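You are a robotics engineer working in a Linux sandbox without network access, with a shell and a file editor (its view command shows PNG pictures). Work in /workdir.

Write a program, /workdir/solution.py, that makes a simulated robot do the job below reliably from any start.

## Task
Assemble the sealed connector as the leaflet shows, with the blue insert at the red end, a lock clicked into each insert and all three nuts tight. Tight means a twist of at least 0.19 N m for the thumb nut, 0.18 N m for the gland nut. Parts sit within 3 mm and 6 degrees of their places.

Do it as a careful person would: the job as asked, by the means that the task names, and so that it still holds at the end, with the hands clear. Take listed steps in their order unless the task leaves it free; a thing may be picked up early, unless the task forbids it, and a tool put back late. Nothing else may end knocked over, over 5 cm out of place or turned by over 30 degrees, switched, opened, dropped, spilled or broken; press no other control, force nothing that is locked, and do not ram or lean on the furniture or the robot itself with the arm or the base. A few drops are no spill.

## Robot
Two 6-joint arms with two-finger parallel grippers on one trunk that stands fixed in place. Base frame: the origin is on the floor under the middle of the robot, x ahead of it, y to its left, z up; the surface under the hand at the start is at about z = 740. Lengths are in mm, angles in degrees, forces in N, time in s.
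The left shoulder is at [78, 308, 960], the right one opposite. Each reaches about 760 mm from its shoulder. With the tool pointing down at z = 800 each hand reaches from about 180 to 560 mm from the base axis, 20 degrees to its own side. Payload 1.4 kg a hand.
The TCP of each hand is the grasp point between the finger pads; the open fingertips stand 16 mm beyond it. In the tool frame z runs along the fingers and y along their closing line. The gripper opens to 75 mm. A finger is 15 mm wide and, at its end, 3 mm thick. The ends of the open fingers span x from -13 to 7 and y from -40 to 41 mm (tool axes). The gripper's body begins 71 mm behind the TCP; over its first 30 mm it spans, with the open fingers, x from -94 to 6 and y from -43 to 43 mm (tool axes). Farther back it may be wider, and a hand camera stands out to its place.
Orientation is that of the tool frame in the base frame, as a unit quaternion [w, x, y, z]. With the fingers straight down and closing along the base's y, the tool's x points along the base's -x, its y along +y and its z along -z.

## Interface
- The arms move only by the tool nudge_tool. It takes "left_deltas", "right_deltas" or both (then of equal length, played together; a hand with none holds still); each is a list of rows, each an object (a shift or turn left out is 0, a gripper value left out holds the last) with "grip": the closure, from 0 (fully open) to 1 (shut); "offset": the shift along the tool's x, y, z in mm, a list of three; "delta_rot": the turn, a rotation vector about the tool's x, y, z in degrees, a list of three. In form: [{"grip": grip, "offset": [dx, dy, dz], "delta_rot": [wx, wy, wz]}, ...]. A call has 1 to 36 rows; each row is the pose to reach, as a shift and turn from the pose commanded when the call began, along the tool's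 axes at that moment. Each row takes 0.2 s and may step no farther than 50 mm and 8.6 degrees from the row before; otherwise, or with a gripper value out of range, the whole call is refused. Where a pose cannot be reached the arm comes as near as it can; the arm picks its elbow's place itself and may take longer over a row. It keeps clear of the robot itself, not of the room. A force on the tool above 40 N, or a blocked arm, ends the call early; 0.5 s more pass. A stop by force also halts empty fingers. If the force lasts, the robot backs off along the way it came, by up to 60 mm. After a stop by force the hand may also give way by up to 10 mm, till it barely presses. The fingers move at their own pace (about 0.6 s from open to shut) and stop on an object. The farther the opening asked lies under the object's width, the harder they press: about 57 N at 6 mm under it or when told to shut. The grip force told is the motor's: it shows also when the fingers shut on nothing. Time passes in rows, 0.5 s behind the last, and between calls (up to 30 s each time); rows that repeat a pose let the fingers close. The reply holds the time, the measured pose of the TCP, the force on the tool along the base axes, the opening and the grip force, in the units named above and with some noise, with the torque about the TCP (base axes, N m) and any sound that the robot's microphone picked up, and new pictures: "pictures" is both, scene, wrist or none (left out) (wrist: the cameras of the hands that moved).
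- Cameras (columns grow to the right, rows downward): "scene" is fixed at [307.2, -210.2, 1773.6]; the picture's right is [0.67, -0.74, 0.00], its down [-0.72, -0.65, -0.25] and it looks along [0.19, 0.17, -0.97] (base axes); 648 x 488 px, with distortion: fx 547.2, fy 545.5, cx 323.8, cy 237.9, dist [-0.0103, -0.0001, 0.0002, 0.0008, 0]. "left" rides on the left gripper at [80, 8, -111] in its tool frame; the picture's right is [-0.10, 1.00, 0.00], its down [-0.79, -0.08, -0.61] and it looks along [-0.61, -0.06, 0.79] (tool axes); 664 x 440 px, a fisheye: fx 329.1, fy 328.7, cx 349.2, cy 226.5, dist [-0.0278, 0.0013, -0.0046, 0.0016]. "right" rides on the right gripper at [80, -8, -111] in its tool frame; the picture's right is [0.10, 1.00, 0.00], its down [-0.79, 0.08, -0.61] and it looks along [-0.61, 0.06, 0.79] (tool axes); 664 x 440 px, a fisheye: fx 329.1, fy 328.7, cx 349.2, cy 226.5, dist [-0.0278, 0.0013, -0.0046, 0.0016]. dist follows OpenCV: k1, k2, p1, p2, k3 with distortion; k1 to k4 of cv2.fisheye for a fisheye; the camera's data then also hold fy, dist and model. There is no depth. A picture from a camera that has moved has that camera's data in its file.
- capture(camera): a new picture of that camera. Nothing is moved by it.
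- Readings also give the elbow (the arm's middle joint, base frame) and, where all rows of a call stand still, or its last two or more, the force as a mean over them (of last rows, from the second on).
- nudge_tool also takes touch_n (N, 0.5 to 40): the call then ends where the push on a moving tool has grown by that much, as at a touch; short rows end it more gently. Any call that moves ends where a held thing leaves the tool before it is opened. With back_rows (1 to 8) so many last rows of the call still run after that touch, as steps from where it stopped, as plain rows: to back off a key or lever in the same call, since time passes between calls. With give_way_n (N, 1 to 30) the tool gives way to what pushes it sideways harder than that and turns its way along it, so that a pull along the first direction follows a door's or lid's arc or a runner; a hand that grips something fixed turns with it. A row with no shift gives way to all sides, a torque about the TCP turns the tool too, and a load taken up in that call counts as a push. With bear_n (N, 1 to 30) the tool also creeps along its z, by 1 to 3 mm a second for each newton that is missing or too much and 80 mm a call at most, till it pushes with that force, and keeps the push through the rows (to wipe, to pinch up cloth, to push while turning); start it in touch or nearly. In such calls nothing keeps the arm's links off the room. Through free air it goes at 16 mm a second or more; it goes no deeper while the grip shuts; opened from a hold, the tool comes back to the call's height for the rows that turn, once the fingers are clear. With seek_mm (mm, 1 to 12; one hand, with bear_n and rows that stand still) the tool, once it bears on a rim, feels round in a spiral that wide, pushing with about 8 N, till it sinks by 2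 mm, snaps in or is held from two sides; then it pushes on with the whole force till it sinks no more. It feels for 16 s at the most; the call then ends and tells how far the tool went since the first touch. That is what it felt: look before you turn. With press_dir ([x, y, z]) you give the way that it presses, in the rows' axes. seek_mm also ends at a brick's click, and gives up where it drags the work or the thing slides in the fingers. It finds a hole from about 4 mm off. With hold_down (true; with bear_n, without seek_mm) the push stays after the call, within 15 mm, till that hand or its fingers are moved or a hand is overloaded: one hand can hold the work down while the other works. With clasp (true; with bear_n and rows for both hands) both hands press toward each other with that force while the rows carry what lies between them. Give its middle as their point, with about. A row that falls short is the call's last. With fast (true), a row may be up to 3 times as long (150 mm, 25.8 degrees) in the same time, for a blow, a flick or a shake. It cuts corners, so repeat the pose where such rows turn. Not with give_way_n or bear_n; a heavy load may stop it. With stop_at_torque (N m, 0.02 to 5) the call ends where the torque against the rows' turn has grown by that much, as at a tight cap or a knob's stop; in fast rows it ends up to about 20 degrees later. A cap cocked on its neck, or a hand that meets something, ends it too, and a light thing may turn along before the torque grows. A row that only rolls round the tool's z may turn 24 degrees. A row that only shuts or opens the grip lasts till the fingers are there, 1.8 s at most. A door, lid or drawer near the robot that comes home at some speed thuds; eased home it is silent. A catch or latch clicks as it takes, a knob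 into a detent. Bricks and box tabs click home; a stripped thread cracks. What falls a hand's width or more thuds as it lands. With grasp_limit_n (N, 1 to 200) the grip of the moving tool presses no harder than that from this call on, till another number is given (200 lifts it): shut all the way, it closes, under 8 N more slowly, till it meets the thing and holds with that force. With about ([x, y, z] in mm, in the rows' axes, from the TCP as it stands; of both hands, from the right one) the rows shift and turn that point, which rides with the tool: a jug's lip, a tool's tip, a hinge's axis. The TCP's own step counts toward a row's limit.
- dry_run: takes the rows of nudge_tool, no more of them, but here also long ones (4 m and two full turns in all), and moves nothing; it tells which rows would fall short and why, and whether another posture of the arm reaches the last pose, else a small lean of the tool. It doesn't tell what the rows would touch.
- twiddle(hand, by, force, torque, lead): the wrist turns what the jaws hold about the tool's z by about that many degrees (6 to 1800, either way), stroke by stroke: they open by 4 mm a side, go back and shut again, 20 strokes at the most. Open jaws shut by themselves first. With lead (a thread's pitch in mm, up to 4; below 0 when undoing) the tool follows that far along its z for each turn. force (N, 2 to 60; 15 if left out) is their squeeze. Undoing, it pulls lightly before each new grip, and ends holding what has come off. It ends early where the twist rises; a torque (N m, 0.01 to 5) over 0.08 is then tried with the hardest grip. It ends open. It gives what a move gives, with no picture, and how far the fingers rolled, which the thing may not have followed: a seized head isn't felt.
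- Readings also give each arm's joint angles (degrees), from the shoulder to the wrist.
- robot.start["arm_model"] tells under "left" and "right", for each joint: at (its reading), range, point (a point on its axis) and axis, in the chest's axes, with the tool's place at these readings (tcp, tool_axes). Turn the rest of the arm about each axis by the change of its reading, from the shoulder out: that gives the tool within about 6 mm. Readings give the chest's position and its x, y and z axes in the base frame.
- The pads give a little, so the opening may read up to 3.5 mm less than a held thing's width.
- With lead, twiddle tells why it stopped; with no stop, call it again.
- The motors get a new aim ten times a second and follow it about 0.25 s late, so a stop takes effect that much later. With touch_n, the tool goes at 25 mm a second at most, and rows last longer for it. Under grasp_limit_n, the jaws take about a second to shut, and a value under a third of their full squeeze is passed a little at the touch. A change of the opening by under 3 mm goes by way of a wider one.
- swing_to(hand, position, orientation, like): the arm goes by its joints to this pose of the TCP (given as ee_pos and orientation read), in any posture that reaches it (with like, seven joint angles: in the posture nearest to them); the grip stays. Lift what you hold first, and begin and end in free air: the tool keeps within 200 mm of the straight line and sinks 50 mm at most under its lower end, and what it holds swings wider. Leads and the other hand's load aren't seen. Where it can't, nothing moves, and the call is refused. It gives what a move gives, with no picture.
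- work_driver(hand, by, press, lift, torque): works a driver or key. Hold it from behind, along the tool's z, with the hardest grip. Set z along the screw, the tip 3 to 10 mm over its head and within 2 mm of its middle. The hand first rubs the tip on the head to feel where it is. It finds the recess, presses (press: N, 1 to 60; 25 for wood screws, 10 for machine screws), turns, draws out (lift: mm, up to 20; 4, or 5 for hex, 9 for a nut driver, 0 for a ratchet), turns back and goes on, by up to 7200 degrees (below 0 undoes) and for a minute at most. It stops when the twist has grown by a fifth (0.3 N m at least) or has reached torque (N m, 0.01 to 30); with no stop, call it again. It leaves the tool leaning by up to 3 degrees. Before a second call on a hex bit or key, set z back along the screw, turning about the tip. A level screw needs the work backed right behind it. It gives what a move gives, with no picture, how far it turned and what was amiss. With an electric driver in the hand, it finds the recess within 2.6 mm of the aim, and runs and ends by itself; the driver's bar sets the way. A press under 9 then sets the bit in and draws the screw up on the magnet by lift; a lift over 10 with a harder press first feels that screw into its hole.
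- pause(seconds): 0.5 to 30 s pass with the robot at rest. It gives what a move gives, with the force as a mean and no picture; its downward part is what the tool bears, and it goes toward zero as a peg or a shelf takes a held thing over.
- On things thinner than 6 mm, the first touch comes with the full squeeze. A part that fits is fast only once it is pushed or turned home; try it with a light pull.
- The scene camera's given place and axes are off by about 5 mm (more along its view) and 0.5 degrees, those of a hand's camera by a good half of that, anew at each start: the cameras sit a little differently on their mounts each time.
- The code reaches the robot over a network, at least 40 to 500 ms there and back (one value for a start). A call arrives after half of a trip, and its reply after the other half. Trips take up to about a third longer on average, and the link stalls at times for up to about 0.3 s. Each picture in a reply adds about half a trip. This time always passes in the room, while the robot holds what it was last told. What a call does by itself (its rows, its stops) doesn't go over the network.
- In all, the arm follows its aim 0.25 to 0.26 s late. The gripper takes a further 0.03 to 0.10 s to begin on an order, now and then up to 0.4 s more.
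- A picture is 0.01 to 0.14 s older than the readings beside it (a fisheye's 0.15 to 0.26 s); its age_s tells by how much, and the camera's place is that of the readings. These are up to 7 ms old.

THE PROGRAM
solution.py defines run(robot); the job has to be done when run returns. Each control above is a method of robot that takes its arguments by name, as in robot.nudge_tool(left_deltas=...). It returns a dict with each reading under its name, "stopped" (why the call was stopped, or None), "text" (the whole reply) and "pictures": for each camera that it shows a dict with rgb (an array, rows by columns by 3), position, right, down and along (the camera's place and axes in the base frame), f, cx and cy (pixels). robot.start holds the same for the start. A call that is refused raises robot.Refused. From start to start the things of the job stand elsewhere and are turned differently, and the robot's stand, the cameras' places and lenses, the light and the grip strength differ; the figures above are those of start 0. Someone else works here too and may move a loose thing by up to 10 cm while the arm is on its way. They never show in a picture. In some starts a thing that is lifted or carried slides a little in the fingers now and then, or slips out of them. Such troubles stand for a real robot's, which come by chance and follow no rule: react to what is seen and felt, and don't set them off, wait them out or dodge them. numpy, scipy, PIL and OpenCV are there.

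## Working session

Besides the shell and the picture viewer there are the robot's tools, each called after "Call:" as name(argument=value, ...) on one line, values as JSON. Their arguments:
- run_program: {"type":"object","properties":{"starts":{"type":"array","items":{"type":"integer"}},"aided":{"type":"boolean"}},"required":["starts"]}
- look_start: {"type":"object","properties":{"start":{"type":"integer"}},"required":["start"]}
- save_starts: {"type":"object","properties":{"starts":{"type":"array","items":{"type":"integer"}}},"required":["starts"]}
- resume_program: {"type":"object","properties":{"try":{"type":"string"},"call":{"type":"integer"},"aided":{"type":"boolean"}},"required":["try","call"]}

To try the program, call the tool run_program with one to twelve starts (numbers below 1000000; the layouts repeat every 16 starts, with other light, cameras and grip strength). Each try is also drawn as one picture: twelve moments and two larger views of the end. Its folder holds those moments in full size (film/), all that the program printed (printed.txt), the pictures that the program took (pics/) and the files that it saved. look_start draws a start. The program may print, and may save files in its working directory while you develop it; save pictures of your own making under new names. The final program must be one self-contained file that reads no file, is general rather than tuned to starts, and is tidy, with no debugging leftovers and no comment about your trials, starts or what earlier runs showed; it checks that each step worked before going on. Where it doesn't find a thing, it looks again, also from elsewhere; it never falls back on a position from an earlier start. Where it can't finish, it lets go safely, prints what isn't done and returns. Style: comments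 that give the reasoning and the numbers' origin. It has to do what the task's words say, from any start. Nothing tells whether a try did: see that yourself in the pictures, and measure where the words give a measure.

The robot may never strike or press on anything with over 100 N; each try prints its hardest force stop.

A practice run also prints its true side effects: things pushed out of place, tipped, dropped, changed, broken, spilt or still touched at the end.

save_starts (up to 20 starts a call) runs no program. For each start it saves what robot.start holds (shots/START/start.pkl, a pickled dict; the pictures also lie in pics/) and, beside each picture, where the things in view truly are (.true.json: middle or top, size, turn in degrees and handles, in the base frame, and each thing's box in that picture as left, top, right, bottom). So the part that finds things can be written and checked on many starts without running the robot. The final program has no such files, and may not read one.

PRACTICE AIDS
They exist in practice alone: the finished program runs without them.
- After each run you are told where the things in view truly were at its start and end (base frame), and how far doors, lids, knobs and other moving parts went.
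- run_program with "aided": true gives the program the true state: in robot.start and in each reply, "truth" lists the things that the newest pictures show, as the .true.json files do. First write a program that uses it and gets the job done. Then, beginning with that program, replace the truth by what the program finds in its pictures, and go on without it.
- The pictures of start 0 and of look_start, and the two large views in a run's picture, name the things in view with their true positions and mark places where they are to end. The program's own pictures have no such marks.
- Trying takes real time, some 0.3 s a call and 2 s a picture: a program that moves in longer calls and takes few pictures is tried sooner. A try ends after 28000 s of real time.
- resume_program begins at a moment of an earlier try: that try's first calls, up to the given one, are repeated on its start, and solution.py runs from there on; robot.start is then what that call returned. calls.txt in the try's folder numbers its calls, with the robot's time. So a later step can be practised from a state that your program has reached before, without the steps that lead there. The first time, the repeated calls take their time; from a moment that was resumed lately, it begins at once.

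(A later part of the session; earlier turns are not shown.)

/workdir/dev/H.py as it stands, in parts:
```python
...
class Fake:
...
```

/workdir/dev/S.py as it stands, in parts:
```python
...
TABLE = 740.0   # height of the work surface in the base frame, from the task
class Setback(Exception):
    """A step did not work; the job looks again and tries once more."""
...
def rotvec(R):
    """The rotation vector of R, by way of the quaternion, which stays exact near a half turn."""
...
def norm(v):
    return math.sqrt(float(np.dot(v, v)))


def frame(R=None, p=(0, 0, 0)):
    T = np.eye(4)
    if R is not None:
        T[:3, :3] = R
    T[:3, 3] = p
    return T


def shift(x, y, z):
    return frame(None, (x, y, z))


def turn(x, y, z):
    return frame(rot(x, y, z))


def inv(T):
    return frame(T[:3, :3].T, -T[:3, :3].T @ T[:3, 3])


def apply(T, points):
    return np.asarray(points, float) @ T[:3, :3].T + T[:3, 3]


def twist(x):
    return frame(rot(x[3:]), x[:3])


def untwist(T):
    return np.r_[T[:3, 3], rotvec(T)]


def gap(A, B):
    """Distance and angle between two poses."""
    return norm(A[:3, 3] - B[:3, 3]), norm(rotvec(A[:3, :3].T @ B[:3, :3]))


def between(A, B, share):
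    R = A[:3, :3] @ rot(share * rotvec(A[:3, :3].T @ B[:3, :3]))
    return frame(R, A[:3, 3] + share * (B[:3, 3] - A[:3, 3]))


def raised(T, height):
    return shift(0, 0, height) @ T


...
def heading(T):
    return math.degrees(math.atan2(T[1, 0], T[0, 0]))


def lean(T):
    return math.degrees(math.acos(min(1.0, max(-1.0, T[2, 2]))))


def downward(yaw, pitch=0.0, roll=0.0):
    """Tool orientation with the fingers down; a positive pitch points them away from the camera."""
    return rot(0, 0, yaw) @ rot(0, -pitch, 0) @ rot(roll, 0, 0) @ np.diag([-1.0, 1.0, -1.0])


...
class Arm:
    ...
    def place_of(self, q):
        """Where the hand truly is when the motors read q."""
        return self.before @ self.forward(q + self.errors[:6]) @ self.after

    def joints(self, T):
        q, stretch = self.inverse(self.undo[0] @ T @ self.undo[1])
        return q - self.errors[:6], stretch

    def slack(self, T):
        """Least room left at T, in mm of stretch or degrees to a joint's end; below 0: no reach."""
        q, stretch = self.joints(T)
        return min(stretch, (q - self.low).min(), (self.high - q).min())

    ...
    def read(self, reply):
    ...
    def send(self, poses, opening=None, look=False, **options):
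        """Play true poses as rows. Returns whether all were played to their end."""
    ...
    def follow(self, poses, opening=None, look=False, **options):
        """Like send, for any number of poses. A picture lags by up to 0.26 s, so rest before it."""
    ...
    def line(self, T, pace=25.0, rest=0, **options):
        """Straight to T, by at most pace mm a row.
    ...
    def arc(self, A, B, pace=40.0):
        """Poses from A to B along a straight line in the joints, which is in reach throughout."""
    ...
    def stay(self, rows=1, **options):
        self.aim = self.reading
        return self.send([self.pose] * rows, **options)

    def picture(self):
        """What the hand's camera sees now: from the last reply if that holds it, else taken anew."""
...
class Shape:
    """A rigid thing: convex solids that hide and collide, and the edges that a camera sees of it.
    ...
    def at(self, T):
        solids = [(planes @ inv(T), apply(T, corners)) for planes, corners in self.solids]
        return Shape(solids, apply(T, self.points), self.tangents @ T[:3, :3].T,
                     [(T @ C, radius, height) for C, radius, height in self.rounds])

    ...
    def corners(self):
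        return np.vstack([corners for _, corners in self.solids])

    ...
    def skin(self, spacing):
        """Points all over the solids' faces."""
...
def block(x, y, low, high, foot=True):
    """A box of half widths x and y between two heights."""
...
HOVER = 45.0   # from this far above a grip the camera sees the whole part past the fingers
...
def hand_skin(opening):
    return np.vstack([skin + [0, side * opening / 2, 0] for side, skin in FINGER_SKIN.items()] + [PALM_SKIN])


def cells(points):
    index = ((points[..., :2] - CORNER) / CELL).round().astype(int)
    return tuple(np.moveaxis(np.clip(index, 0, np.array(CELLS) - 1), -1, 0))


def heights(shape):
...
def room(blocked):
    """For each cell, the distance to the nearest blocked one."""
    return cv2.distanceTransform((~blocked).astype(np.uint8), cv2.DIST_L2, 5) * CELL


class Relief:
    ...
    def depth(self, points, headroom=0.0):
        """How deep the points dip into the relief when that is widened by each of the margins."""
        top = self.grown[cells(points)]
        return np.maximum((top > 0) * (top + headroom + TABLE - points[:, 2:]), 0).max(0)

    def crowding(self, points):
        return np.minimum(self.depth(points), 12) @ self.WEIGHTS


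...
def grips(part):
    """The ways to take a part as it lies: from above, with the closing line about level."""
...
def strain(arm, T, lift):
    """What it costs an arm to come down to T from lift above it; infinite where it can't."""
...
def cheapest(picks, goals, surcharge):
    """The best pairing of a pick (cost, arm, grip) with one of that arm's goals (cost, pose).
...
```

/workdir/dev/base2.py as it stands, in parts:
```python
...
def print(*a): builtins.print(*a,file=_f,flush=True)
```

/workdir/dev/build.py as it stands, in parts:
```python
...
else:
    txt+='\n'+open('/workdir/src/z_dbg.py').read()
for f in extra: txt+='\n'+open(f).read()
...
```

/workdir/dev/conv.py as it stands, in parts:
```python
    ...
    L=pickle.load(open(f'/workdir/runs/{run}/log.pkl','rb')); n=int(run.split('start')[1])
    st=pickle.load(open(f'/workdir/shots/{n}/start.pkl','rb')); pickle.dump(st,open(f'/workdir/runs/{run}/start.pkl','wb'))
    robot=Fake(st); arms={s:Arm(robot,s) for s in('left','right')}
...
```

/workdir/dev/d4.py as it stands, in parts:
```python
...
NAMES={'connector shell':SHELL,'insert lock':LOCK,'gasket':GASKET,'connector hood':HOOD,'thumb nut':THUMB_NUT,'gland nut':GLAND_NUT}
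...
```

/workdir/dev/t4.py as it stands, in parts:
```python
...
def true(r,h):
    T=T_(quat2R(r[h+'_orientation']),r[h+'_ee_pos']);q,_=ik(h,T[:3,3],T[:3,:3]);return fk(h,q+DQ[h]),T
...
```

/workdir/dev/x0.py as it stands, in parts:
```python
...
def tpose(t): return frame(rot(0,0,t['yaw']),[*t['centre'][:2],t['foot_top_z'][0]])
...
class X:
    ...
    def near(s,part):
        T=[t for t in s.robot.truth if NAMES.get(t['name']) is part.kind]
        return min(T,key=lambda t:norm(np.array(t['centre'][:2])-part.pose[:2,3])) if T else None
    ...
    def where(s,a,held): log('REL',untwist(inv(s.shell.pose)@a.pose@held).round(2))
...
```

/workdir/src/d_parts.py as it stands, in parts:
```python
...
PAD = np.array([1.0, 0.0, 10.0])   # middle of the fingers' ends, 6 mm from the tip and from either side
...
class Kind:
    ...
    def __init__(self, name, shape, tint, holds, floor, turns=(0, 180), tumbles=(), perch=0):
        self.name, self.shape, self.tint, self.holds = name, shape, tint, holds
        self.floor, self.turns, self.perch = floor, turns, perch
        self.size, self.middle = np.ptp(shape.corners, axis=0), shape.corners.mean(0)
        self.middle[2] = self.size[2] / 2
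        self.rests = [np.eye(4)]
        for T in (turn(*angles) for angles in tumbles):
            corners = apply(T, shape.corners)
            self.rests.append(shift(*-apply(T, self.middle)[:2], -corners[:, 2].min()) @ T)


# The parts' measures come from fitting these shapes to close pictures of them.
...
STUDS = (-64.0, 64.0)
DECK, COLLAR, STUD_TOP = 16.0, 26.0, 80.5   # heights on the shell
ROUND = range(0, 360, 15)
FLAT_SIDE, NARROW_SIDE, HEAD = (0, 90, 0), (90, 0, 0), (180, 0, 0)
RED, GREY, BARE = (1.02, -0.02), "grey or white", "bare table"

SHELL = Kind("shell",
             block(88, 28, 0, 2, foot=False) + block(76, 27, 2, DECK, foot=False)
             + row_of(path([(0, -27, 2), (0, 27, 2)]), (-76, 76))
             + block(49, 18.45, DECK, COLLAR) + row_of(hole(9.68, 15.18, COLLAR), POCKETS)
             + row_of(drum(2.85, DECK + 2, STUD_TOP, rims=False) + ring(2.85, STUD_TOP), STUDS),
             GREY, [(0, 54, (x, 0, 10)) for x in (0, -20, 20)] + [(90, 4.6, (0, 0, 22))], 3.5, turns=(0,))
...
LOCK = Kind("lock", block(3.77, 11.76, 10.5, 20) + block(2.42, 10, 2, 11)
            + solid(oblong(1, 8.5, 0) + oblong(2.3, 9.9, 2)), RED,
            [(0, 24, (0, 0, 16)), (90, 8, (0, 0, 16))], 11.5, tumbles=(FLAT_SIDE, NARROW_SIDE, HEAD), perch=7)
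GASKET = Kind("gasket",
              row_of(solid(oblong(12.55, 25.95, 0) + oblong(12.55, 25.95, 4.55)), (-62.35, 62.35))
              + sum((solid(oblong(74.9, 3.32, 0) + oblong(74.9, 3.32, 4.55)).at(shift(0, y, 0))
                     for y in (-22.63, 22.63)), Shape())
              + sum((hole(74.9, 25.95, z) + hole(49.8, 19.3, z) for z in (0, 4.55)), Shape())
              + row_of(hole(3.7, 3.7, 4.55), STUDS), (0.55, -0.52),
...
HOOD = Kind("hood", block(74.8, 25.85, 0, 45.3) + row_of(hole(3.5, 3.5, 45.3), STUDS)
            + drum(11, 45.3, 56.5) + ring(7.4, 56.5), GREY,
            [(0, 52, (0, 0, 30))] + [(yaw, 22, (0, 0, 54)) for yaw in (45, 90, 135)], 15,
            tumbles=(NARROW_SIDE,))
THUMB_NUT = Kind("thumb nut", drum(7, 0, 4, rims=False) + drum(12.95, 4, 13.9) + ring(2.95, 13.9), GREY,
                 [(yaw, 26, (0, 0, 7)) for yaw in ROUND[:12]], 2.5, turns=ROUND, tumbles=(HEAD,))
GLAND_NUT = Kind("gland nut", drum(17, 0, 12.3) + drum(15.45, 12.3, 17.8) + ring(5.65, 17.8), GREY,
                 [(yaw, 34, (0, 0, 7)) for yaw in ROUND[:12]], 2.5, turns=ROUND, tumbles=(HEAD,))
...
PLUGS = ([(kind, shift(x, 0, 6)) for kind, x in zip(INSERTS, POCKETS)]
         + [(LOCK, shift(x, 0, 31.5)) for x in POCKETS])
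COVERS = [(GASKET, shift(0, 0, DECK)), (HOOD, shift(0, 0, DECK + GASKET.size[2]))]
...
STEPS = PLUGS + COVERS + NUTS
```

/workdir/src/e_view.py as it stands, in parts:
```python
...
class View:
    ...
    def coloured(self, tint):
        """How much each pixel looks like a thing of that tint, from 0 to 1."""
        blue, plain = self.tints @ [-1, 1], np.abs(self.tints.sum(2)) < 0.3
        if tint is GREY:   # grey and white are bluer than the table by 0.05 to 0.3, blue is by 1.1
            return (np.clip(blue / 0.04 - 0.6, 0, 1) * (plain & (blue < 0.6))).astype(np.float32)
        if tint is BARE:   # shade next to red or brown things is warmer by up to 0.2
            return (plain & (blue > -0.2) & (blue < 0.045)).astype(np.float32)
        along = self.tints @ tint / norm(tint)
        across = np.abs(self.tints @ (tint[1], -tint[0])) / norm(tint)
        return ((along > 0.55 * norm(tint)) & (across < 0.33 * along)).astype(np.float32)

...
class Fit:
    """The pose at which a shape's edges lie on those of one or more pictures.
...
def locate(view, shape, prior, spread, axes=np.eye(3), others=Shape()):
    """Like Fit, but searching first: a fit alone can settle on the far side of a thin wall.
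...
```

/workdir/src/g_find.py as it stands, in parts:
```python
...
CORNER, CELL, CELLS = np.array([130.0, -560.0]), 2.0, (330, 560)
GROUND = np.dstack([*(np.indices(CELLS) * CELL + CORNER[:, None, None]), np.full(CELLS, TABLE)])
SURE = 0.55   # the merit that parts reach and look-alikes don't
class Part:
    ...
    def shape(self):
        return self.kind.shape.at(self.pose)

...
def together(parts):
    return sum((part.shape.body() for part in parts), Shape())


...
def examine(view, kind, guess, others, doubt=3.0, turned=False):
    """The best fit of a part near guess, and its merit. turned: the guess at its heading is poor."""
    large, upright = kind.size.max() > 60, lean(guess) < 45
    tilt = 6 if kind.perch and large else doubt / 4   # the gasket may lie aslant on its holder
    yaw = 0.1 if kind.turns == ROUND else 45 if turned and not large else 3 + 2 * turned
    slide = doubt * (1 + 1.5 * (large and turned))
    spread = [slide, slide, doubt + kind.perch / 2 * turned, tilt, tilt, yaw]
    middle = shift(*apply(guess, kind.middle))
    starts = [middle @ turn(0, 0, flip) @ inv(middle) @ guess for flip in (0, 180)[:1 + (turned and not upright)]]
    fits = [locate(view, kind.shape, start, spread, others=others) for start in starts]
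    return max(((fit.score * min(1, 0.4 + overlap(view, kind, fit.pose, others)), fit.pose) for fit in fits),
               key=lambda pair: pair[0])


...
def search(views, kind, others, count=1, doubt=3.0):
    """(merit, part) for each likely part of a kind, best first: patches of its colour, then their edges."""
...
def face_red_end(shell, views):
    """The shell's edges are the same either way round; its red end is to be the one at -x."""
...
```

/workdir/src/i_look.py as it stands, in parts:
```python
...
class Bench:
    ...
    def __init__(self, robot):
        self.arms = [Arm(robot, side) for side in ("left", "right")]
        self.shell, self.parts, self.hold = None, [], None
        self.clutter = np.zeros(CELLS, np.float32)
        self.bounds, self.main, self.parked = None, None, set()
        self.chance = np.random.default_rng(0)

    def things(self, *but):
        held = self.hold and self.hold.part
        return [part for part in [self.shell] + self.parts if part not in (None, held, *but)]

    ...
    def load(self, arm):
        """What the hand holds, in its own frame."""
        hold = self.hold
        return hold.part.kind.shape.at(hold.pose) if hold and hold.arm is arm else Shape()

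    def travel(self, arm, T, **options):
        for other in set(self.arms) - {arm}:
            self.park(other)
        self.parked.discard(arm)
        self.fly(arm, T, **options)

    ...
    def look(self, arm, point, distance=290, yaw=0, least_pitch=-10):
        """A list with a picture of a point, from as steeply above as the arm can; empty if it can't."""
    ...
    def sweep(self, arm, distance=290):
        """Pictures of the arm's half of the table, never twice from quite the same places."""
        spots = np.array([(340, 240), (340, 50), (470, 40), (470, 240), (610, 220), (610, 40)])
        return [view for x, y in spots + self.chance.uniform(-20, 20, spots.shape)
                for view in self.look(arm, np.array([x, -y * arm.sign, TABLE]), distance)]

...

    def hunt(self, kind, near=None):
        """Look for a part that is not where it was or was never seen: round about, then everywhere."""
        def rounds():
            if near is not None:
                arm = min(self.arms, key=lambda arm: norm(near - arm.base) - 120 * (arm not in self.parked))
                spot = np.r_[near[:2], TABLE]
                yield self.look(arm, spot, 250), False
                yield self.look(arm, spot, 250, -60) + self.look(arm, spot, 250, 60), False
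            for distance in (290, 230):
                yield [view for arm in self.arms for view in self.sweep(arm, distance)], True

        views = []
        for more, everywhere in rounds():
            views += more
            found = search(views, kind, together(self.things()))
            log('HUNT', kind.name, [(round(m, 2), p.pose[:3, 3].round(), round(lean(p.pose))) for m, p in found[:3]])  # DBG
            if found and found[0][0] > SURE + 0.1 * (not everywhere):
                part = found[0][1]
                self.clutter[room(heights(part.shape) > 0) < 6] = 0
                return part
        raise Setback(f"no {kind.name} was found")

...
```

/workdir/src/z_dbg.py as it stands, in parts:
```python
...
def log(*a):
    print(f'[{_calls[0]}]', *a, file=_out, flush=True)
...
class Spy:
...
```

```bash
cd /workdir; cat > src/j_carry.py <<'E'


# ---------------------------------------------------------------- picking and placing
# With the tool upright an arm reaches 470 mm from its first axis; some of that is kept in hand.
NEAREST, HANDY, FARTHEST = 280.0, 420.0, 450.0
GANGWAY = 10.0   # least room round a part that is set down


class Hold:
    """A part in a hand; pose is the part's in the tool frame."""

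    def __init__(self, arm, part, grip, pose):
        self.arm, self.part, self.grip, self.pose = arm, part, grip, pose

    def tool(self, place):
        return place @ inv(self.pose)

    @property
    def place(self):
        return self.arm.pose @ self.pose

    @property
    def firm(self):
        return abs(self.arm.opening - self.grip.width + 1.5) < 3.5   # the pads give by up to 3.5 mm


class Carrier(Bench):
    """Moves parts about the table."""

    def radius(self, points, arm=None):
        return np.linalg.norm(points[..., :2] - (arm or self.main).base[:2], axis=-1)

    def picks(self, part):
        """All the ways to take a part, as (cost, arm, grip), cheapest first."""
        relief, picks = self.relief(part), []
        for grip in grips(part):
            T = part.pose @ grip.pose
            cost = grip.rank + relief.crowding(apply(T, grip.skin))
            cost += 6 * sum(np.less(gap(T, failed), (15, 25)).all() for failed in self.failed)
            picks += [(cost + strain(arm, T, HOVER), arm, grip) for arm in self.arms]
        return sorted((pick for pick in picks if pick[0] < math.inf), key=lambda pick: pick[0])

    def sites(self, part, keep_clear=()):
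        """For each arm, where it might set a part down in easy reach of the main arm, as (cost, pose).

        The shell may claim the place of loose parts, at the cost of moving them aside first.
        """
        fixed = (self.clutter > 0) | ((GROUND[..., :2] @ self.bounds[:, :2].T + self.bounds[:, 2]).max(2) > 35)
        others = self.things(part) + list(keep_clear)
        if part is self.shell:
            anchors = [(x, 0, 0) for x in STUDS]
            rooms = [(5 + other.kind.size.max() / 10, room(heights(other.shape) > 0)) for other in others]
        else:
            anchors, rooms = [(0, 0, 0)], []
            fixed |= heights(together(others)) > 0
        rooms.append((math.inf, room(fixed)))
        spots = GROUND[::5, ::5][rooms[-1][1][::5, ::5] > GANGWAY]
        rests = [(0, np.eye(4))]
        if lean(part.pose) > 135:   # from its head a part gets to its feet by way of a side
            rests += [(20, turn(0, 0, 0) @ side) for side in part.kind.sides]
        goals = {arm: [] for arm in self.arms}
        for (handicap, rest), yaw in itertools.product(rests, ROUND):
            T = turn(0, 0, yaw) @ rest
            tread = cells(spots[:, None] + apply(T, part.kind.tread))
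            radii = self.radius(spots[:, None] + apply(T, anchors))
            cost = handicap + (np.maximum(0, np.maximum(radii - HANDY, NEAREST - radii) / 12) ** 2).sum(1)
            for price, free in rooms:
                clear = free[tread].min(1)
                cost += np.where(clear < GANGWAY, price, np.maximum(0, 30 - clear) / 8)
            for arm in self.arms:
                total = cost + (np.maximum(0, self.radius(spots, arm) - FARTHEST) / 40) ** 2
                goals[arm] += [(total[i], shift(*spots[i]) @ T) for i in np.argsort(total)[:20]]
        return {arm: sorted(goals[arm], key=lambda goal: goal[0]) for arm in self.arms}

    def staging(self, part, picks, keep_clear=()):
        relief = self.relief(part)
        return cheapest(picks[:80], self.sites(part, keep_clear),
                        lambda grip, goal: relief.crowding(apply(goal @ grip.pose, grip.skin)))

    def pick(self, part, move):
        """Take a part. Returns False, the part's place brought up to date, if it lay elsewhere."""
        if move.cost == math.inf:
            raise Setback(f"neither hand can move the {part.kind.name}")
        arm, grip = move.arm, move.grip
        log('PICK', part.kind.name, arm.side, 'cost', round(move.cost, 1), 'pitch', grip.pitch, 'w', grip.width, 'at', part.pose[:3, 3].round(), round(lean(part.pose)), 'to', move.goal[:3, 3].round(), round(heading(move.goal)))  # DBG
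        self.travel(arm, raised(part.pose @ grip.pose, HOVER), opening=grip.opening, look=True)
        before = part.pose
        if not self.confirm(part, arm.picture()) or np.greater(gap(before, part.pose), (10, 10)).any():
            return False
        T = part.pose @ grip.pose
        if apply(T, grip.skin)[:, 2].min() < TABLE + 2:   # for a flat part the tips feel for the table
            T = raised(T, -2)
        self.failed.append(T)
        down = arm.line(raised(T, 24)) and arm.line(raised(T, 6), pace=9) and arm.line(T, pace=3, rest=1)
        miss = untwist(inv(T) @ arm.pose)
        hold = Hold(arm, part, grip, shift(-miss[0], 0, -miss[2]) @ inv(grip.pose))
        if down and norm(miss[:3]) < 5:
            arm.stay(1, opening=0)
            arm.stay(2)
        if not hold.firm:
            arm.stay(1, opening=grip.opening)
            arm.line(raised(arm.pose, HOVER))
            raise Setback(f"the fingers did not close on the {part.kind.name}")
        self.failed.pop()
        self.hold = hold
        arm.line(raised(arm.pose, 30), pace=10, look=True)
        self.watch(arm.picture())
        return True

    def confirm(self, part, view):
        """Whether a close picture shows the part about where it was; if not, it is hunted for."""
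        merit, pose = examine(view, part.kind, part.pose, together(self.things(part)))
        log('CONFIRM', part.kind.name, round(merit, 2), untwist(inv(part.pose) @ pose).round(1), truth(view, part))  # DBG
        if merit > SURE:
            part.pose = pose
        else:
            self.find_again(part)
        return merit > SURE

    def watch(self, view):
        """Measure how the held part sits in the fingers: it may have slid, or be gone."""
        hold = self.hold
        fit = locate(view, hold.part.kind.shape, view.hand @ hold.pose, [2.5, 1, 2.5, 1, 4, 1], view.hand[:3, :3])
        log('HAND', round(fit.score, 2), fit.seen, (apply(inv(view.hand) @ fit.pose, fit.pivot) - apply(hold.pose, fit.pivot)).round(1), rotvec(inv(view.hand) @ fit.pose @ inv(hold.pose)).round(1), hold.arm.opening)  # DBG
        if not hold.firm or fit.score < 0.4:
            raise Setback(f"the {hold.part.kind.name} has slipped")
        hold.pose = inv(view.hand) @ fit.pose

    def put(self, goal):
        hold, arm = self.hold, self.hold.arm
        self.travel(arm, hold.tool(raised(goal, 28)), look=True)
        self.watch(arm.picture())
        arm.line(hold.tool(raised(goal, 10)), pace=9)
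        arm.line(hold.tool(raised(goal, 5)), pace=3)
        # The table's height is known to some 2 mm; the soft joints take up the rest.
        arm.follow([hold.tool(raised(goal, z)) for z in (3, 1.5, 0, -1.5, -3, -4, -4)])
        hold.part.pose = shift(*(hold.place - goal)[:2, 3], 0) @ goal
        log('PUT', untwist(inv(goal) @ hold.place).round(1), arm.force.round(1))  # DBG
        self.confirm(hold.part, self.release(HOVER))

    def release(self, lift):
        """Take the push off first, or the hand would spring forward as it opens. Returns a picture."""
        arm, grip = self.hold.arm, self.hold.grip
        arm.follow([arm.pose] * 2)
        arm.stay(1, opening=grip.opening)
        self.hold = None
        arm.line(raised(arm.pose, lift), pace=12, look=True)
        return arm.picture()

    def stage(self, part, keep_clear=()):
        move = self.staging(part, self.picks(part), keep_clear)
        if self.pick(part, move):
            self.put(move.goal)

    def bring_shell(self):
        """The shell goes where the main arm can work on it with the tool upright."""
        for _ in range(10):
            radii = self.radius(apply(self.shell.pose, [(x, 0, 0) for x in STUDS]))
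            if NEAREST - 40 < radii.min() and radii.max() < FARTHEST:
                return
            move = self.staging(self.shell, self.picks(self.shell))
            if move.cost < math.inf:
                site = Part(SHELL, move.goal)
                free = room(heights(site.shape) > 0)
                in_the_way = [part for part in self.parts
                              if free[heights(part.shape) > 0].min() < GANGWAY - 2 * CELL]
                if in_the_way:
                    self.stage(in_the_way[0], [site])
                    continue
            if self.pick(self.shell, move):
                self.put(move.goal)
        raise Setback("the shell could not be brought into reach")

    def free_hand(self):
        """After a setback: set down what is still held, or find what was dropped."""
        hold = self.hold
        if hold and not hold.firm:
            self.hold, hold.part.pose = None, hold.place
            self.find_again(hold.part)
        elif hold:
            move = self.staging(hold.part, [(0, hold.arm, hold.grip)])
            if move.cost == math.inf:
                raise Setback(f"there is no place for the {hold.part.kind.name}")
            self.put(move.goal)
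E
cat > src/k_job.py <<'E'


# ---------------------------------------------------------------- fitting
# The arms are good to about 1 mm, but inserts and locks have 0.3 mm of play. So they go in as a
# person would put them in blind: one corner first, slid into the hole's corner, then set upright.
# half: half widths of the body; nose: length of the narrower tip; depth: how far it goes in;
# tilt and margin: lean, and distance from the walls at first, along x and y; dip: first depth.
Entry = collections.namedtuple("Entry", "half nose depth tilt margin dip")
INSERT_ENTRY = Entry((9.42, 14.89), 2.6, 20.0, (16, 12), (2.0, 2.0), 4.0)
LOCK_ENTRY = Entry((2.42, 10.0), 2.0, 10.5, (18, 12), (1.6, 2.0), 2.5)
THREAD_START = {THUMB_NUT: 73.0, GLAND_NUT: 72.0}   # height of a nut's foot where its thread takes
STROKE = 168.0   # degrees of a stroke: the wrist rolls 236 in all, the rest is for tightening
TIGHT = 0.33   # N m as read: the 0.19 asked for, 0.05 of the wrist's friction, and twice the noise


def cornered(entry, side, beyond, z, lean_x=1.0, lean_y=1.0):
    """A plug's pose from its hole's rim, with its leading corner beyond the hole's by that much."""
    corner = np.multiply(side, entry.half)
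    return (shift(*corner + np.multiply(side, beyond), z) @ turn(-side[1] * entry.tilt[1] * lean_y, 0, 0)
            @ turn(0, side[0] * entry.tilt[0] * lean_x, 0) @ shift(*-corner, -entry.nose))


def settle(arm, T, times=1, **options):
    """Friction leaves each joint short; coming to T always from the same side makes that repeat."""
    q, run_up = arm.joints(T)[0], np.array([1, -1, -1, 1, 1.2, 1.5])
    for left in range(times, 0, -1):
        arm.aim, start = arm.reading, arm.place_of(q + run_up)
        arm.follow(arm.arc(arm.pose, start, 15) + [start, arm.place_of(q + run_up / 2), T, T],
                   **options if left == 1 else {})


def wiggle(arm, T, lap):
    """Two laps of a widening spiral round T. The arm is softest across its reach, so widest that way."""
    out = np.r_[T[:2, 3] - arm.base[:2], 0] / norm(T[:2, 3] - arm.base[:2])
    across, centre, poses = np.cross([0, 0, 1], out), T[:3, 3], []
    for u in 2 * lap + np.arange(1, 17) / 8:
        sway = out * (0.6 + 0.4 * u) * math.cos(math.tau * u) + across * (1 + u) * math.sin(math.tau * u)
        yaw = min(2, 0.6 * u) * math.sin(1.5 * math.tau * u)
        poses.append(shift(*centre + sway) @ turn(0, 0, yaw) @ shift(*-centre) @ T)
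    arm.follow(poses + [T] * 2)


def bear(arm, T, force, sink=0.0, most=20.0):
    """Aim ever deeper under T till the hand pushes with that force or a lock clicks. Returns how deep."""
    arm.heard = ""
    while arm.force[2] < force and sink < most and not arm.heard:
        sink += 3
        if not arm.follow([raised(T, -sink)] * 2):
            break
    return sink


class Job(Carrier):
    def assemble(self):
        """Returns what is left undone."""
        tasks = [("find the parts", self.survey)]
        for kind, seat in STEPS:
            tasks.append((f"fit the {kind.name}", functools.partial(self.fit, kind, seat)))
            if kind in THREAD_START:
                tasks.append((f"tighten the {kind.name}", functools.partial(self.screw, kind, seat)))
        while tasks and self.persist(*tasks[0]):
            del tasks[0]
        self.withdraw()
        return [name for name, _ in tasks]

    def persist(self, name, task):
        for attempt in range(6):
            try:
                if attempt and self.main:
                    self.recover()
                log('TASK', name, attempt)  # DBG
                task()
                return True
            except (Setback, self.arms[0].robot.Refused) as trouble:
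                print(f"{name}: {trouble}")
                log('SETBACK', name, trouble)  # DBG
        return False

    def recover(self):
        if not (self.hold and self.hold.part is self.shell):
            views = self.look(self.hold.arm if self.hold else self.main, self.shell.pose[:3, 3], 250)
            if not views or not self.confirm(self.shell, views[0]):
                log('shell refound')  # DBG
                pass
        self.free_hand()

    def withdraw(self):
        for step in [self.free_hand] + [functools.partial(self.park, arm) for arm in self.arms]:
            try:
                step()
            except (Setback, self.arms[0].robot.Refused) as trouble:
                print(trouble)

    def fit(self, kind, seat):
        self.fetch(kind, seat)
        part = self.hold.part
        if kind in dict(PLUGS):
            self.plug(seat, LOCK_ENTRY if kind is LOCK else INSERT_ENTRY)
        else:
            self.thread(seat)
        clicked = bool(self.hold.arm.heard)
        arm = self.hold.arm
        part.pose = self.hold.place
        proud = self.inspect(self.release(90 if kind is GASKET else 35), kind, seat)
        if kind in dict(PLUGS) and (proud > 1.5 or kind is LOCK and not clicked):
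            proud = self.press(kind, seat)
        if proud > THREAD_START.get(kind, seat[2, 3]) - seat[2, 3] + 2:
            part.pose = self.shell.pose @ raised(seat, proud)
            raise Setback(f"the {kind.name} stands {proud:.0f} mm too high")
        self.parts.remove(part)
        if kind not in THREAD_START:
            self.join(kind, seat)

    def join(self, kind, seat):
        whole = self.shell.kind = copy.copy(self.shell.kind)
        whole.shape, whole.tint, whole.holds = whole.shape + kind.shape.at(seat), MIXED, SHELL.holds[:3]

    def fetch(self, kind, seat):
        """Take a part so that it can go to its seat; one that lies badly is first set down elsewhere."""
        for detours in range(10):
            if kind not in (HOOD, THUMB_NUT, GLAND_NUT):
                self.bring_shell()
            if not any(part.kind is kind for part in self.parts):
                self.parts.append(self.hunt(kind))
            choices = [(part, self.picks(part)) for part in self.parts if part.kind is kind]
            part, picks, move = min(((part, picks, self.fitting(kind, seat, picks)) for part, picks in choices),
                                    key=lambda choice: choice[2].cost)
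            detour = self.staging(part, picks) if move.cost > 8 else move
            direct = move.cost <= detour.cost + 8 + 3 * detours
            if self.pick(part, move if direct else detour):
                if direct:
                    self.hold.pose = self.hold.pose @ turn(0, 0, heading(self.shell.pose) - heading(move.goal))
                    return
                self.put(detour.goal)
        raise Setback(f"no good grip on the {kind.name} was found")

    def fitting(self, kind, seat, picks):
        """The cheapest way straight to the seat. Plugs want an upright hand across their length."""
        shell, plug = self.shell, kind in dict(PLUGS)

        def surcharge(grip, goal):
            points = apply(inv(shell.pose) @ goal @ grip.pose, np.vstack([hand_skin(grip.width + 2), grip.skin]))
            if shell.kind.shape.distance(points).min() < 0.3:
                return math.inf
            return (max(0, abs(grip.pitch) - (10 if plug else 25)) / 3) ** 2 + 40 * plug * grip.rank

        goals = [shell.pose @ seat @ turn(0, 0, yaw) for yaw in kind.turns]
        return cheapest(picks, {arm: [(4 * (arm is not self.main), goal) for goal in goals] for arm in self.arms},
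                        surcharge)

    def see_shell(self, view, others):
        fit = locate(view, self.shell.kind.shape, self.shell.pose, [4, 4, 3, 0.7, 0.7, 2], others=others)
        log('SHELL', round(fit.score, 2), fit.seen, untwist(inv(self.shell.pose) @ fit.pose).round(1), self.shell.pose[:2, 3].round(), round(heading(self.shell.pose)))  # DBG
        if fit.score < 0.5:
            raise Setback("the shell is not where it was")
        self.shell.pose = fit.pose

    def measure(self):
        """Part and shell in one picture: the arm's errors drop out of the way from one to the other."""
        view = self.hold.arm.picture()
        self.watch(view)
        self.see_shell(view, self.load(self.hold.arm).at(view.hand))

    def inspect(self, view, kind, seat, likely=0.0):
        """How far a part stands over its seat."""
        self.see_shell(view, kind.shape.at(self.shell.pose @ raised(seat, likely)))
        shell = self.shell
        fit = max((Fit([view], kind.shape, shell.pose @ raised(seat, height), [0.3, 0.3, 3, 0.7, 0.7, 0.5],
                       axes=shell.pose[:3, :3], others=shell.shape, windows=(3.5, 2.5, 2, 1.5))
                   for height in range(0, 18, 3)), key=lambda fit: fit.score)
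        proud = (inv(shell.pose @ seat) @ fit.pose)[2, 3]
        log('INSPECT', kind.name, round(fit.score, 2), fit.seen, untwist(inv(shell.pose @ seat) @ fit.pose).round(1), truth(view, Part(kind, fit.pose)))  # DBG
        if fit.score < 0.45:
            raise Setback(f"the {kind.name} is not at its seat")
        return proud

    def plug(self, seat, entry):
        hold, arm, rim = self.hold, self.hold.arm, raised(seat, entry.depth)
        inside, dip = -np.array(entry.margin), entry.dip

        def tool(side, *how):
            return hold.tool(self.shell.pose @ rim @ cornered(entry, side, *how))

        def awkward(side):
            T, body = tool(side, inside, -dip), hold.part.kind.shape.skin(4)
            points = np.vstack([hand_skin(arm.opening + 1), apply(hold.pose, body[body[:, 2] > 12])])
            toward = apply(inv(self.shell.pose), arm.base)[:2]
            return (strain(arm, T, 25) + 0.5 * (side @ toward) / norm(toward)
                    + 99 * (self.shell.shape.distance(apply(T, points)).min() < 1))

        sides = sorted(np.array([(1, 1), (1, -1), (-1, 1), (-1, -1)]), key=awkward)
        for side in sides[:1 + (awkward(sides[1]) < 20)] * 3:
            self.travel(arm, tool(side, inside, 18), look=True) if side is sides[0] and not arm.heard == "x" else None
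            self.measure()
            settle(arm, tool(side, inside, 5), look=True)
            self.measure()
            settle(arm, tool(side, inside, 4))
            # The aim goes 7 to 9 mm beyond the walls, which takes the 2 to 3 N that friction eats.
            arm.follow([tool(side, inside, z) for z in np.linspace(4, -dip, 5)[1:]]
                       + [tool(side, inside + (7 - inside) * min(1, i / 7), -dip) for i in range(1, 9)])
            arm.follow([tool(side, (9 - 2 * k, 7), k - dip - 1, k, 1) for k in (0.8, 0.6, 0.4, 0.2, 0, -0.12)])
            arm.follow([tool(side, (7 + 2 * k, 9 - 2 * k), k - dip - 2, -0.1, k)
                        for k in (0.8, 0.6, 0.4, 0.2, 0, -0.15, -0.15)])
            x, y = (inv(self.shell.pose @ rim) @ hold.place)[:2, 3]   # the shell has slid along by this
            self.shell.pose = self.shell.pose @ shift(x, y, 0)
            T = tool(side, (0, 0), -dip - 3, 0, 0)
            arm.follow([tool(side, (2, 2), -dip - 2, 0, 0), T, T])
            log('ENTER', side, [round(awkward(s), 1) for s in sides], (inv(self.shell.pose @ rim) @ hold.place)[2, 3].round(1) + entry.nose, round(x, 1), round(y, 1), arm.force.round(1))  # DBG
            if (inv(self.shell.pose @ rim) @ hold.place)[2, 3] + entry.nose < -dip - 1:
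                sink = max(0, entry.depth - entry.nose - dip - 7)
                arm.follow([raised(T, -z) for z in np.linspace(0, sink, 4)[1:]])
                bear(arm, T, 20, sink, sink + 20)
                log('PUSHED', (inv(self.shell.pose @ seat) @ hold.place)[2, 3].round(1), arm.force.round(1), arm.heard)  # DBG
                return
            arm.follow([tool(side, (0, 0), z, 0, 0) for z in (-3, 0, 4, 8, 12, 16)])
        raise Setback(f"the {hold.part.kind.name} does not go in")

    def press(self, kind, seat):
        """Push a plug home with the shut fingertips."""
        arm, top = self.main, self.shell.pose @ raised(seat, kind.size[2] + 16)
        T = min((top @ frame(downward(yaw)) @ shift(-PAD[0], 0, 0) for yaw in (0, 180)),
                key=lambda T: strain(arm, T, 40))
        self.travel(arm, raised(T, 25), opening=0)
        arm.line(raised(T, 15), pace=5)
        bear(arm, raised(T, 15), 28, most=36)
        log('PRESSED', untwist(inv(T) @ arm.pose).round(1), arm.force.round(1), arm.heard)  # DBG
        arm.follow([raised(T, 5), raised(T, 15)])
        arm.line(raised(T, 30), opening=50, rest=2, look=True)
        return self.inspect(arm.picture(), kind, seat)

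    def thread(self, seat):
        """Lower the held part over the studs or the hood's neck, with a wiggle wherever it catches."""
        hold, arm, kind = self.hold, self.hold.arm, self.hold.part.kind
        top = COVERS[1][1][2, 3] + HOOD.size[2] if kind is GLAND_NUT else STUD_TOP
        end = THREAD_START.get(kind, seat[2, 3]) - 3

        def tool(z, y=0):
            return hold.tool(self.shell.pose @ shift(seat[0, 3], y, z))

        if kind is HOOD:   # it hides the shell under it, so look from either side and take the mean
            seen = []
            for y in (65, -65):
                if arm.slack(tool(top + 20, y)) > 2:
                    self.travel(arm, tool(top + 20, y), look=True)
                    self.measure()
                    seen.append(self.shell.pose)
            self.shell.pose = between(seen[0], seen[-1], 0.5)
            self.travel(arm, tool(top + 20))
            settle(arm, tool(top + 4))
        else:
            self.travel(arm, tool(top + 18), look=True)
            self.measure()
            settle(arm, tool(top + 4), look=True)
            self.measure()
        settle(arm, tool(top + 4))
        aim, lap = top + 4, 0
        while hold.firm:
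            z = (inv(self.shell.pose) @ hold.place)[2, 3]
            log('DOWN', round(aim, 1), round(z, 1), arm.force.round(1), lap)  # DBG
            if z < aim + 2.3 or arm.force[2] < 2:
                if aim <= end:
                    return
                step = min(aim - end, 12 if end + 12 < aim < 58 else 3)   # the studs thicken at about 67
                aim, lap = aim - step, 0
                arm.follow([tool(aim + step / 2), tool(aim), tool(aim)])
            elif z < end + 5:
                return
            elif lap < 4:
                aim = z - 3
                wiggle(arm, tool(aim), lap)
                lap += 1
            else:
                break
        arm.line(tool(top + 20), pace=8)
        raise Setback(f"the {kind.name} does not go down")

    def screw(self, kind, seat):
        """Turn a nut down stroke by stroke and tighten it.

        The hand bears on the nut meanwhile, so that the table's friction holds the connector still.
        """
        arm, opening = self.main, kind.size[0] + 14
        proud = THREAD_START[kind] - seat[2, 3]

        def upright(shell, yaw):
            return shell @ raised(seat, proud + kind.floor + 17) @ frame(downward(yaw))

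        first = min(range(0, 360, 2), key=lambda yaw: abs(arm.joints(upright(self.shell.pose, yaw))[0][5] + 85))
        # What calibration leaves of the arm's errors changes with the roll, so look at three rolls.
        seen = []
        for share in (1, 0.5, 0):
            T = raised(upright(self.shell.pose, first - STROKE * share), 14)
            if seen:
                arm.aim = arm.reading
                arm.follow(arm.arc(arm.pose, T), look=True)
            else:
                self.travel(arm, T, opening=opening, look=True)
            proud = self.inspect(arm.picture(), kind, seat, proud)
            seen.append(self.shell.pose @ seat)
        drift = np.polyfit((1, 0.5, 0), [untwist(inv(seen[-1]) @ pose) for pose in seen], 2)

        def tool(share):
            error = seat @ twist([share * share, share, 0] @ drift) @ inv(seat)
            return upright(self.shell.pose @ error, first - STROKE * share)

        def turned():
            angle = first - heading(inv(self.shell.pose) @ arm.pose @ frame(downward(0).T))
            return ((angle + 60) % 360 - 60) / STROKE

        arm.line(tool(0), pace=7)
        sink = 0.0
        for _ in range(26):
            arm.line(tool(0), opening=opening)
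            arm.follow([tool(0)], opening=0)
            if abs(arm.opening - kind.size[0] + 1.5) > 3.5:
                arm.stay(1, opening=opening)
                raise Setback(f"the fingers did not close on the {kind.name}")
            sink = max(0, sink - 2)
            arm.follow([raised(tool(0), -sink * share) for share in (0.5, 1, 1)])
            sink = bear(arm, tool(0), 13, sink)
            rows = 36 if proud < 1.3 else 21   # slowly near the end, as a stop takes effect late
            free = arm.send([raised(tool(share), -sink - 0.5 * share) for share in np.arange(1, rows + 1) / rows],
                            stop_at_torque=0.15)
            log('STROKE', round(proud, 1), sink, round(turned(), 2), arm.force.round(1), arm.torque, arm.opening, arm.heard)  # DBG
            tight = not free and self.tighten(tool, turned(), sink)
            share = turned()
            arm.follow([arm.pose, tool(share)])
            arm.follow([tool(share)], opening=opening)
            arm.send([tool(back) for back in np.linspace(share, 0, 12)[1:]] + [tool(0)], fast=True, look=True)
            proud = self.inspect(arm.picture(), kind, seat, proud)
            if tight and proud < 1.5:
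                self.join(kind, seat)
                return
        raise Setback(f"the {kind.name} does not get tight")

    def tighten(self, tool, share, sink):
        """On in small steps, bearing down harder, till the twist reads tight twice running."""
        arm, twists = self.main, [0.0]
        arm.follow([raised(tool(share), -sink)] * 2)
        sink = bear(arm, tool(share), 23, sink, 24)
        for _ in range(30):
            share += (1.5 if twists[-1] > TIGHT - 0.08 else 3) / STROKE
            if arm.slack(tool(share)) < 1 or not arm.follow([raised(tool(share), -sink)] * 2):
                break
            twists.append(arm.torque)
            if min(twists[-2:]) > TIGHT:
                break
        log('TIGHTEN', round(share, 2), arm.force.round(1), twists[1:], arm.heard)  # DBG
        return min(twists[-2:]) > TIGHT


def run(robot):
    robot = Spy(robot)  # DBG
    undone = Job(robot).assemble()
    print("Not done: " + "; ".join(undone) if undone else "The connector is assembled and its nuts are tight.")
    log('END', undone)  # DBG
E
python3 - <<'E'
s=open('/workdir/src/k_job.py').read()
s=s.replace('''        for side in sides[:1 + (awkward(sides[1]) < 20)] * 3:
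            self.travel(arm, tool(side, inside, 18), look=True) if side is sides[0] and not arm.heard == "x" else None
            self.measure()
''','''        self.travel(arm, tool(sides[0], inside, 18))
        for side in sides[:1] * 2 + sides[:1 + (awkward(sides[1]) < 20)][::-1] * 2:
            arm.line(tool(side, inside, 14), look=True)
            self.measure()
''')
s=s.replace('''            views = self.look(self.hold.arm if self.hold else self.main, self.shell.pose[:3, 3], 250)
            if not views or not self.confirm(self.shell, views[0]):
                log('shell refound')  # DBG
                pass
''','''            for view in self.look(self.hold.arm if self.hold else self.main, self.shell.pose[:3, 3], 250):
                self.confirm(self.shell, view)
''').replace('''        arm = self.hold.arm
        part.pose = self.hold.place''','''        part.pose = self.hold.place''')
open('/workdir/src/k_job.py','w').write(s)

s=open('/workdir/src/i_look.py').read()
s=s[:s.index('    def hunt(')]+'''    def hunt(self, kind, near=None, *but):
        """Look for a part that is not where it was or was never seen: round about, then everywhere."""
        def rounds():
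            if near is not None:
                arm = min(self.arms, key=lambda arm: norm(near - arm.base) - 120 * (arm not in self.parked))
                spot = np.r_[near[:2], TABLE]
                yield self.look(arm, spot, 250, -40) + self.look(arm, spot, 250, 40), SURE + 0.1
                yield self.look(arm, spot, 330) + self.look(arm, spot, 200, 0, 30), SURE + 0.1
            for distance in (290, 230):
                yield [view for arm in self.arms for view in self.sweep(arm, distance)], SURE

        views = []
        for more, enough in rounds():
            views += more
            found = search(views, kind, together(self.things(*but))) if views else []
            log('HUNT', kind.name, [(round(m, 2), *p.pose[:3, 3].round().tolist(), round(lean(p.pose))) for m, p in found[:3]])  # DBG
            if found and found[0][0] > enough:
                part = found[0][1]
                if kind.name == SHELL.name:
                    face_red_end(part, views)
                self.clutter[room(heights(part.shape) > 0) < 6] = 0
                return part
        raise Setback(f"no {kind.name} was found")

    def find_again(self, part):
        try:
            part.pose = self.hunt(part.kind, part.middle, part).pose
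        except Setback:
            self.parts = [other for other in self.parts if other is not part]
            raise
'''
s=s.replace("self.chance = np.random.default_rng(0)","self.failed, self.chance = [], np.random.default_rng(0)")
open('/workdir/src/i_look.py','w').write(s)

s=open('/workdir/src/d_parts.py').read()
s=s.replace('RED, GREY, BARE = (1.02, -0.02), "grey or white", "bare table"','RED, GREY, BARE, MIXED = (1.02, -0.02), "grey or white", "bare table", "anything but table"')
s=s.replace('''        self.rests = [np.eye(4)]
''','''        self.tread = Shape(shape.solids).skin(max(6, self.size.max() / 12))
        self.rests = [np.eye(4)]
''')
s=s.replace('''-corners[:, 2].min()) @ T)
''','''-corners[:, 2].min()) @ T)
        self.sides = [T for T in self.rests if 45 < lean(T) < 135]
''')
open('/workdir/src/d_parts.py','w').write(s)
s=open('/workdir/src/j_carry.py').read()
s=s.replace("(20, turn(0, 0, 0) @ side)","(20, side)")
s=s.replace("tread = cells(spots[:, None] + apply(T, part.kind.tread))","tread = cells(spots[:, None] + np.unique(apply(T, part.kind.tread) // 5 * [5, 5, 0] + 2.5, axis=0))")
open('/workdir/src/j_carry.py','w').write(s)
s=open('/workdir/src/e_view.py').read()
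s=s.replace('''        along = self.tints @ tint / norm(tint)''','''        if tint is MIXED:
            return 1 - self.coloured(BARE)
        along = self.tints @ tint / norm(tint)''')
open('/workdir/src/e_view.py','w').write(s)
s=open('/workdir/src/g_find.py').read()
s=s.replace("for flip in (0, 180)[:1 + (turned and not upright)]]","for flip in (0, 180)[:1 + (turned and lopsided)]]").replace("large, upright = kind.size.max() > 60, lean(guess) < 45","large, lopsided = kind.size.max() > 60, 45 < lean(guess) < 135 or kind.tint is MIXED")
open('/workdir/src/g_find.py','w').write(s)
open('/workdir/src/z_dbg.py','a').write('''
def truth(view, part):
    T = [t for t in view.arm.robot.truth or [] if part.kind.name.split()[0] in t['name'] and (part.kind.name != 'gasket' or t['name'] == 'gasket')]
    if not T: return ''
    t = min(T, key=lambda t: norm(np.array(t['centre']) - part.middle))
    return f"TRUE {t['centre']} yaw {t['yaw']} tilt {t['tilt']} foot {t['foot_top_z'][0]}"
''')
E
cd dev; cat > p1.py <<'E'
# offline planning rehearsal on the true layouts
from d4 import *
import json
def layout(n):
    T={}
    for f in glob.glob(f'/workdir/shots/{n}/**/*.true.json',recursive=True):
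        d=json.load(open(f)); d=d if isinstance(d,list) else d.get('things',d)
        for t in d: T[t['name'],tuple(t['centre'])]=t
    return list(T.values())
class Dry(Job):
    def pick(s,part,move):
        if move.cost==math.inf: raise Setback('inf '+part.kind.name)
        s.hold=Hold(move.arm,part,move.grip,inv(move.grip.pose)); s.out.append(f'{part.kind.name[:3]}:{move.arm.side[0]}{move.grip.pitch}w{move.grip.width:.0f}c{move.cost:.0f}'); return True
    def put(s,goal): s.hold.part.pose=goal; s.hold=None; s.out[-1]+=f'>({goal[0,3]:.0f},{goal[1,3]:.0f})'
S.log=lambda *a:None
for n in map(int,sys.argv[1:]):
    j=Dry(Fake(pickle.load(open(f'/workdir/shots/{n}/start.pkl','rb')))); j.out=[]; t0=time.time()
    for t in layout(n):
        k=NAMES.get(t['name']); P=tpose(t)
        if k is None: j.clutter=np.maximum(j.clutter,heights(block(t['size'][0]/2+2,t['size'][1]/2+2,0,t['size'][2]+4).at(P)))
        elif k is SHELL: j.shell=Part(k,P)
        else: j.parts.append(Part(k,P@k.rests[1] if t['tilt']>45 else raised(P,t['centre'][2]-742.3-P[2,3]+740) if k is GASKET else P))
    j.bounds=ConvexHull(together(j.things()).corners[:,:2]).equations; j.main=j.arms[1]
    try:
        for k,seat in STEPS:
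            j.fetch(k,seat); j.parts.remove(j.hold.part); j.hold=None; j.join(k,seat)
    except Setback as e: j.out.append(f'FAIL {e}')
    print(n,' '.join(o for o in j.out if '>' in o or 'FAIL' in o or not re.search(r':r-?[05]w\d+c[0-4]$',o)),round(time.time()-t0),flush=True) if (re:=__import__('re')) else 0
E
export OMP_NUM_THREADS=1 OPENBLAS_NUM_THREADS=1; python3 p1.py 0 2 4 6 > /tmp/o0 & sleep 2; python3 p1.py 1 3 5 7; wait; cat /tmp/o0
```

```text
1 gla:r5w34c2>(280,-10) she:r20w54c8>(360,-130) blu:l25w19c5>(360,-60) whi:r-10w30c5 gre:l15w30c9 yel:l10w30c6 loc:l15w24c3>(360,-60) loc:l15w24c3>(360,-60) loc:l15w24c9 loc:l30w8c5>(360,-60) gas:r25w52c29 hoo:r10w52c2 thu:r10w26c2 gla:r10w34c1 7
3 she:r20w54c4>(320,-20) blu:l35w19c6>(390,-30) blu:r10w30c2 whi:r10w30c2 gre:l30w19c6>(390,-30) gre:r10w30c1 yel:l10w30c6 loc:l10w24c5 loc:l5w24c6 loc:l10w24c6 loc:l25w8c4>(380,-20) gas:r25w52c4 hoo:r15w52c2 thu:r10w26c2 gla:r10w34c1 4
5 she:r15w54c7>(360,-90) blu:l30w30c5>(280,30) blu:r10w30c1 whi:l10w30c6 gre:l30w30c4>(280,30) gre:r10w30c1 yel:l10w30c8 loc:l10w24c6 loc:l10w24c7 loc:l10w24c7 loc:l0w24c9 gas:r10w52c2 hoo:r20w52c2 gla:r10w34c1 4
7 she:r15w5c9>(430,-170) blu:l30w19c5>(260,-110) whi:l15w19c3>(260,-110) gre:l15w30c3>(260,-110) yel:r10w30c3 loc:r10w24c2 loc:l10w24c2>(260,-110) loc:l30w8c4>(260,-110) loc:l10w24c2>(260,-110) hoo:r15w52c2 thu:r10w26c2 thu:r-10w26c4 5
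0 thu:r5w26c1>(330,-200) she:r30w5c8>(450,-270) blu:l55w30c11>(340,-20) gre:l45w19c6>(340,-40) yel:r10w30c2 loc:l10w24c1>(340,10) loc:l20w24c2>(340,0) loc:l0w24c2>(340,10) loc:l-45w24c6>(340,10) gas:r25w52c12 thu:r-20w26c4 7
2 she:r15w54c5>(420,-250) blu:l15w19c3>(290,-110) gre:l25w30c3>(330,0) yel:r15w30c5 loc:r10w24c2 loc:r15w24c6 loc:l10w24c1>(320,20) loc:l35w24c4>(350,-10) loc:r10w24c1 gas:r5w52c10 hoo:r10w52c2 gla:r-10w34c2 4
4 she:r15w54c9>(450,-150) blu:l20w30c2>(290,10) whi:l15w30c2>(290,10) gre:l25w19c3>(290,-20) yel:l10w30c2>(290,10) yel:r10w30c2 loc:l45w24c6>(290,-60) loc:l10w24c1>(290,20) loc:l25w8c3>(290,-60) FAIL inf lock 3
6 thu:r5w26c1>(270,-70) she:r25w54c8>(420,-190) blu:l15w30c2>(290,10) whi:r10w30c2 gre:l25w19c3>(290,-10) loc:r10w24c2 loc:l10w24c2>(290,50) loc:l10w24c1>(290,50) loc:l10w24c1>(290,50) hoo:r15w52c2 thu:r10w26c2 thu:r10w26c1 gla:r20w34c2 7
```

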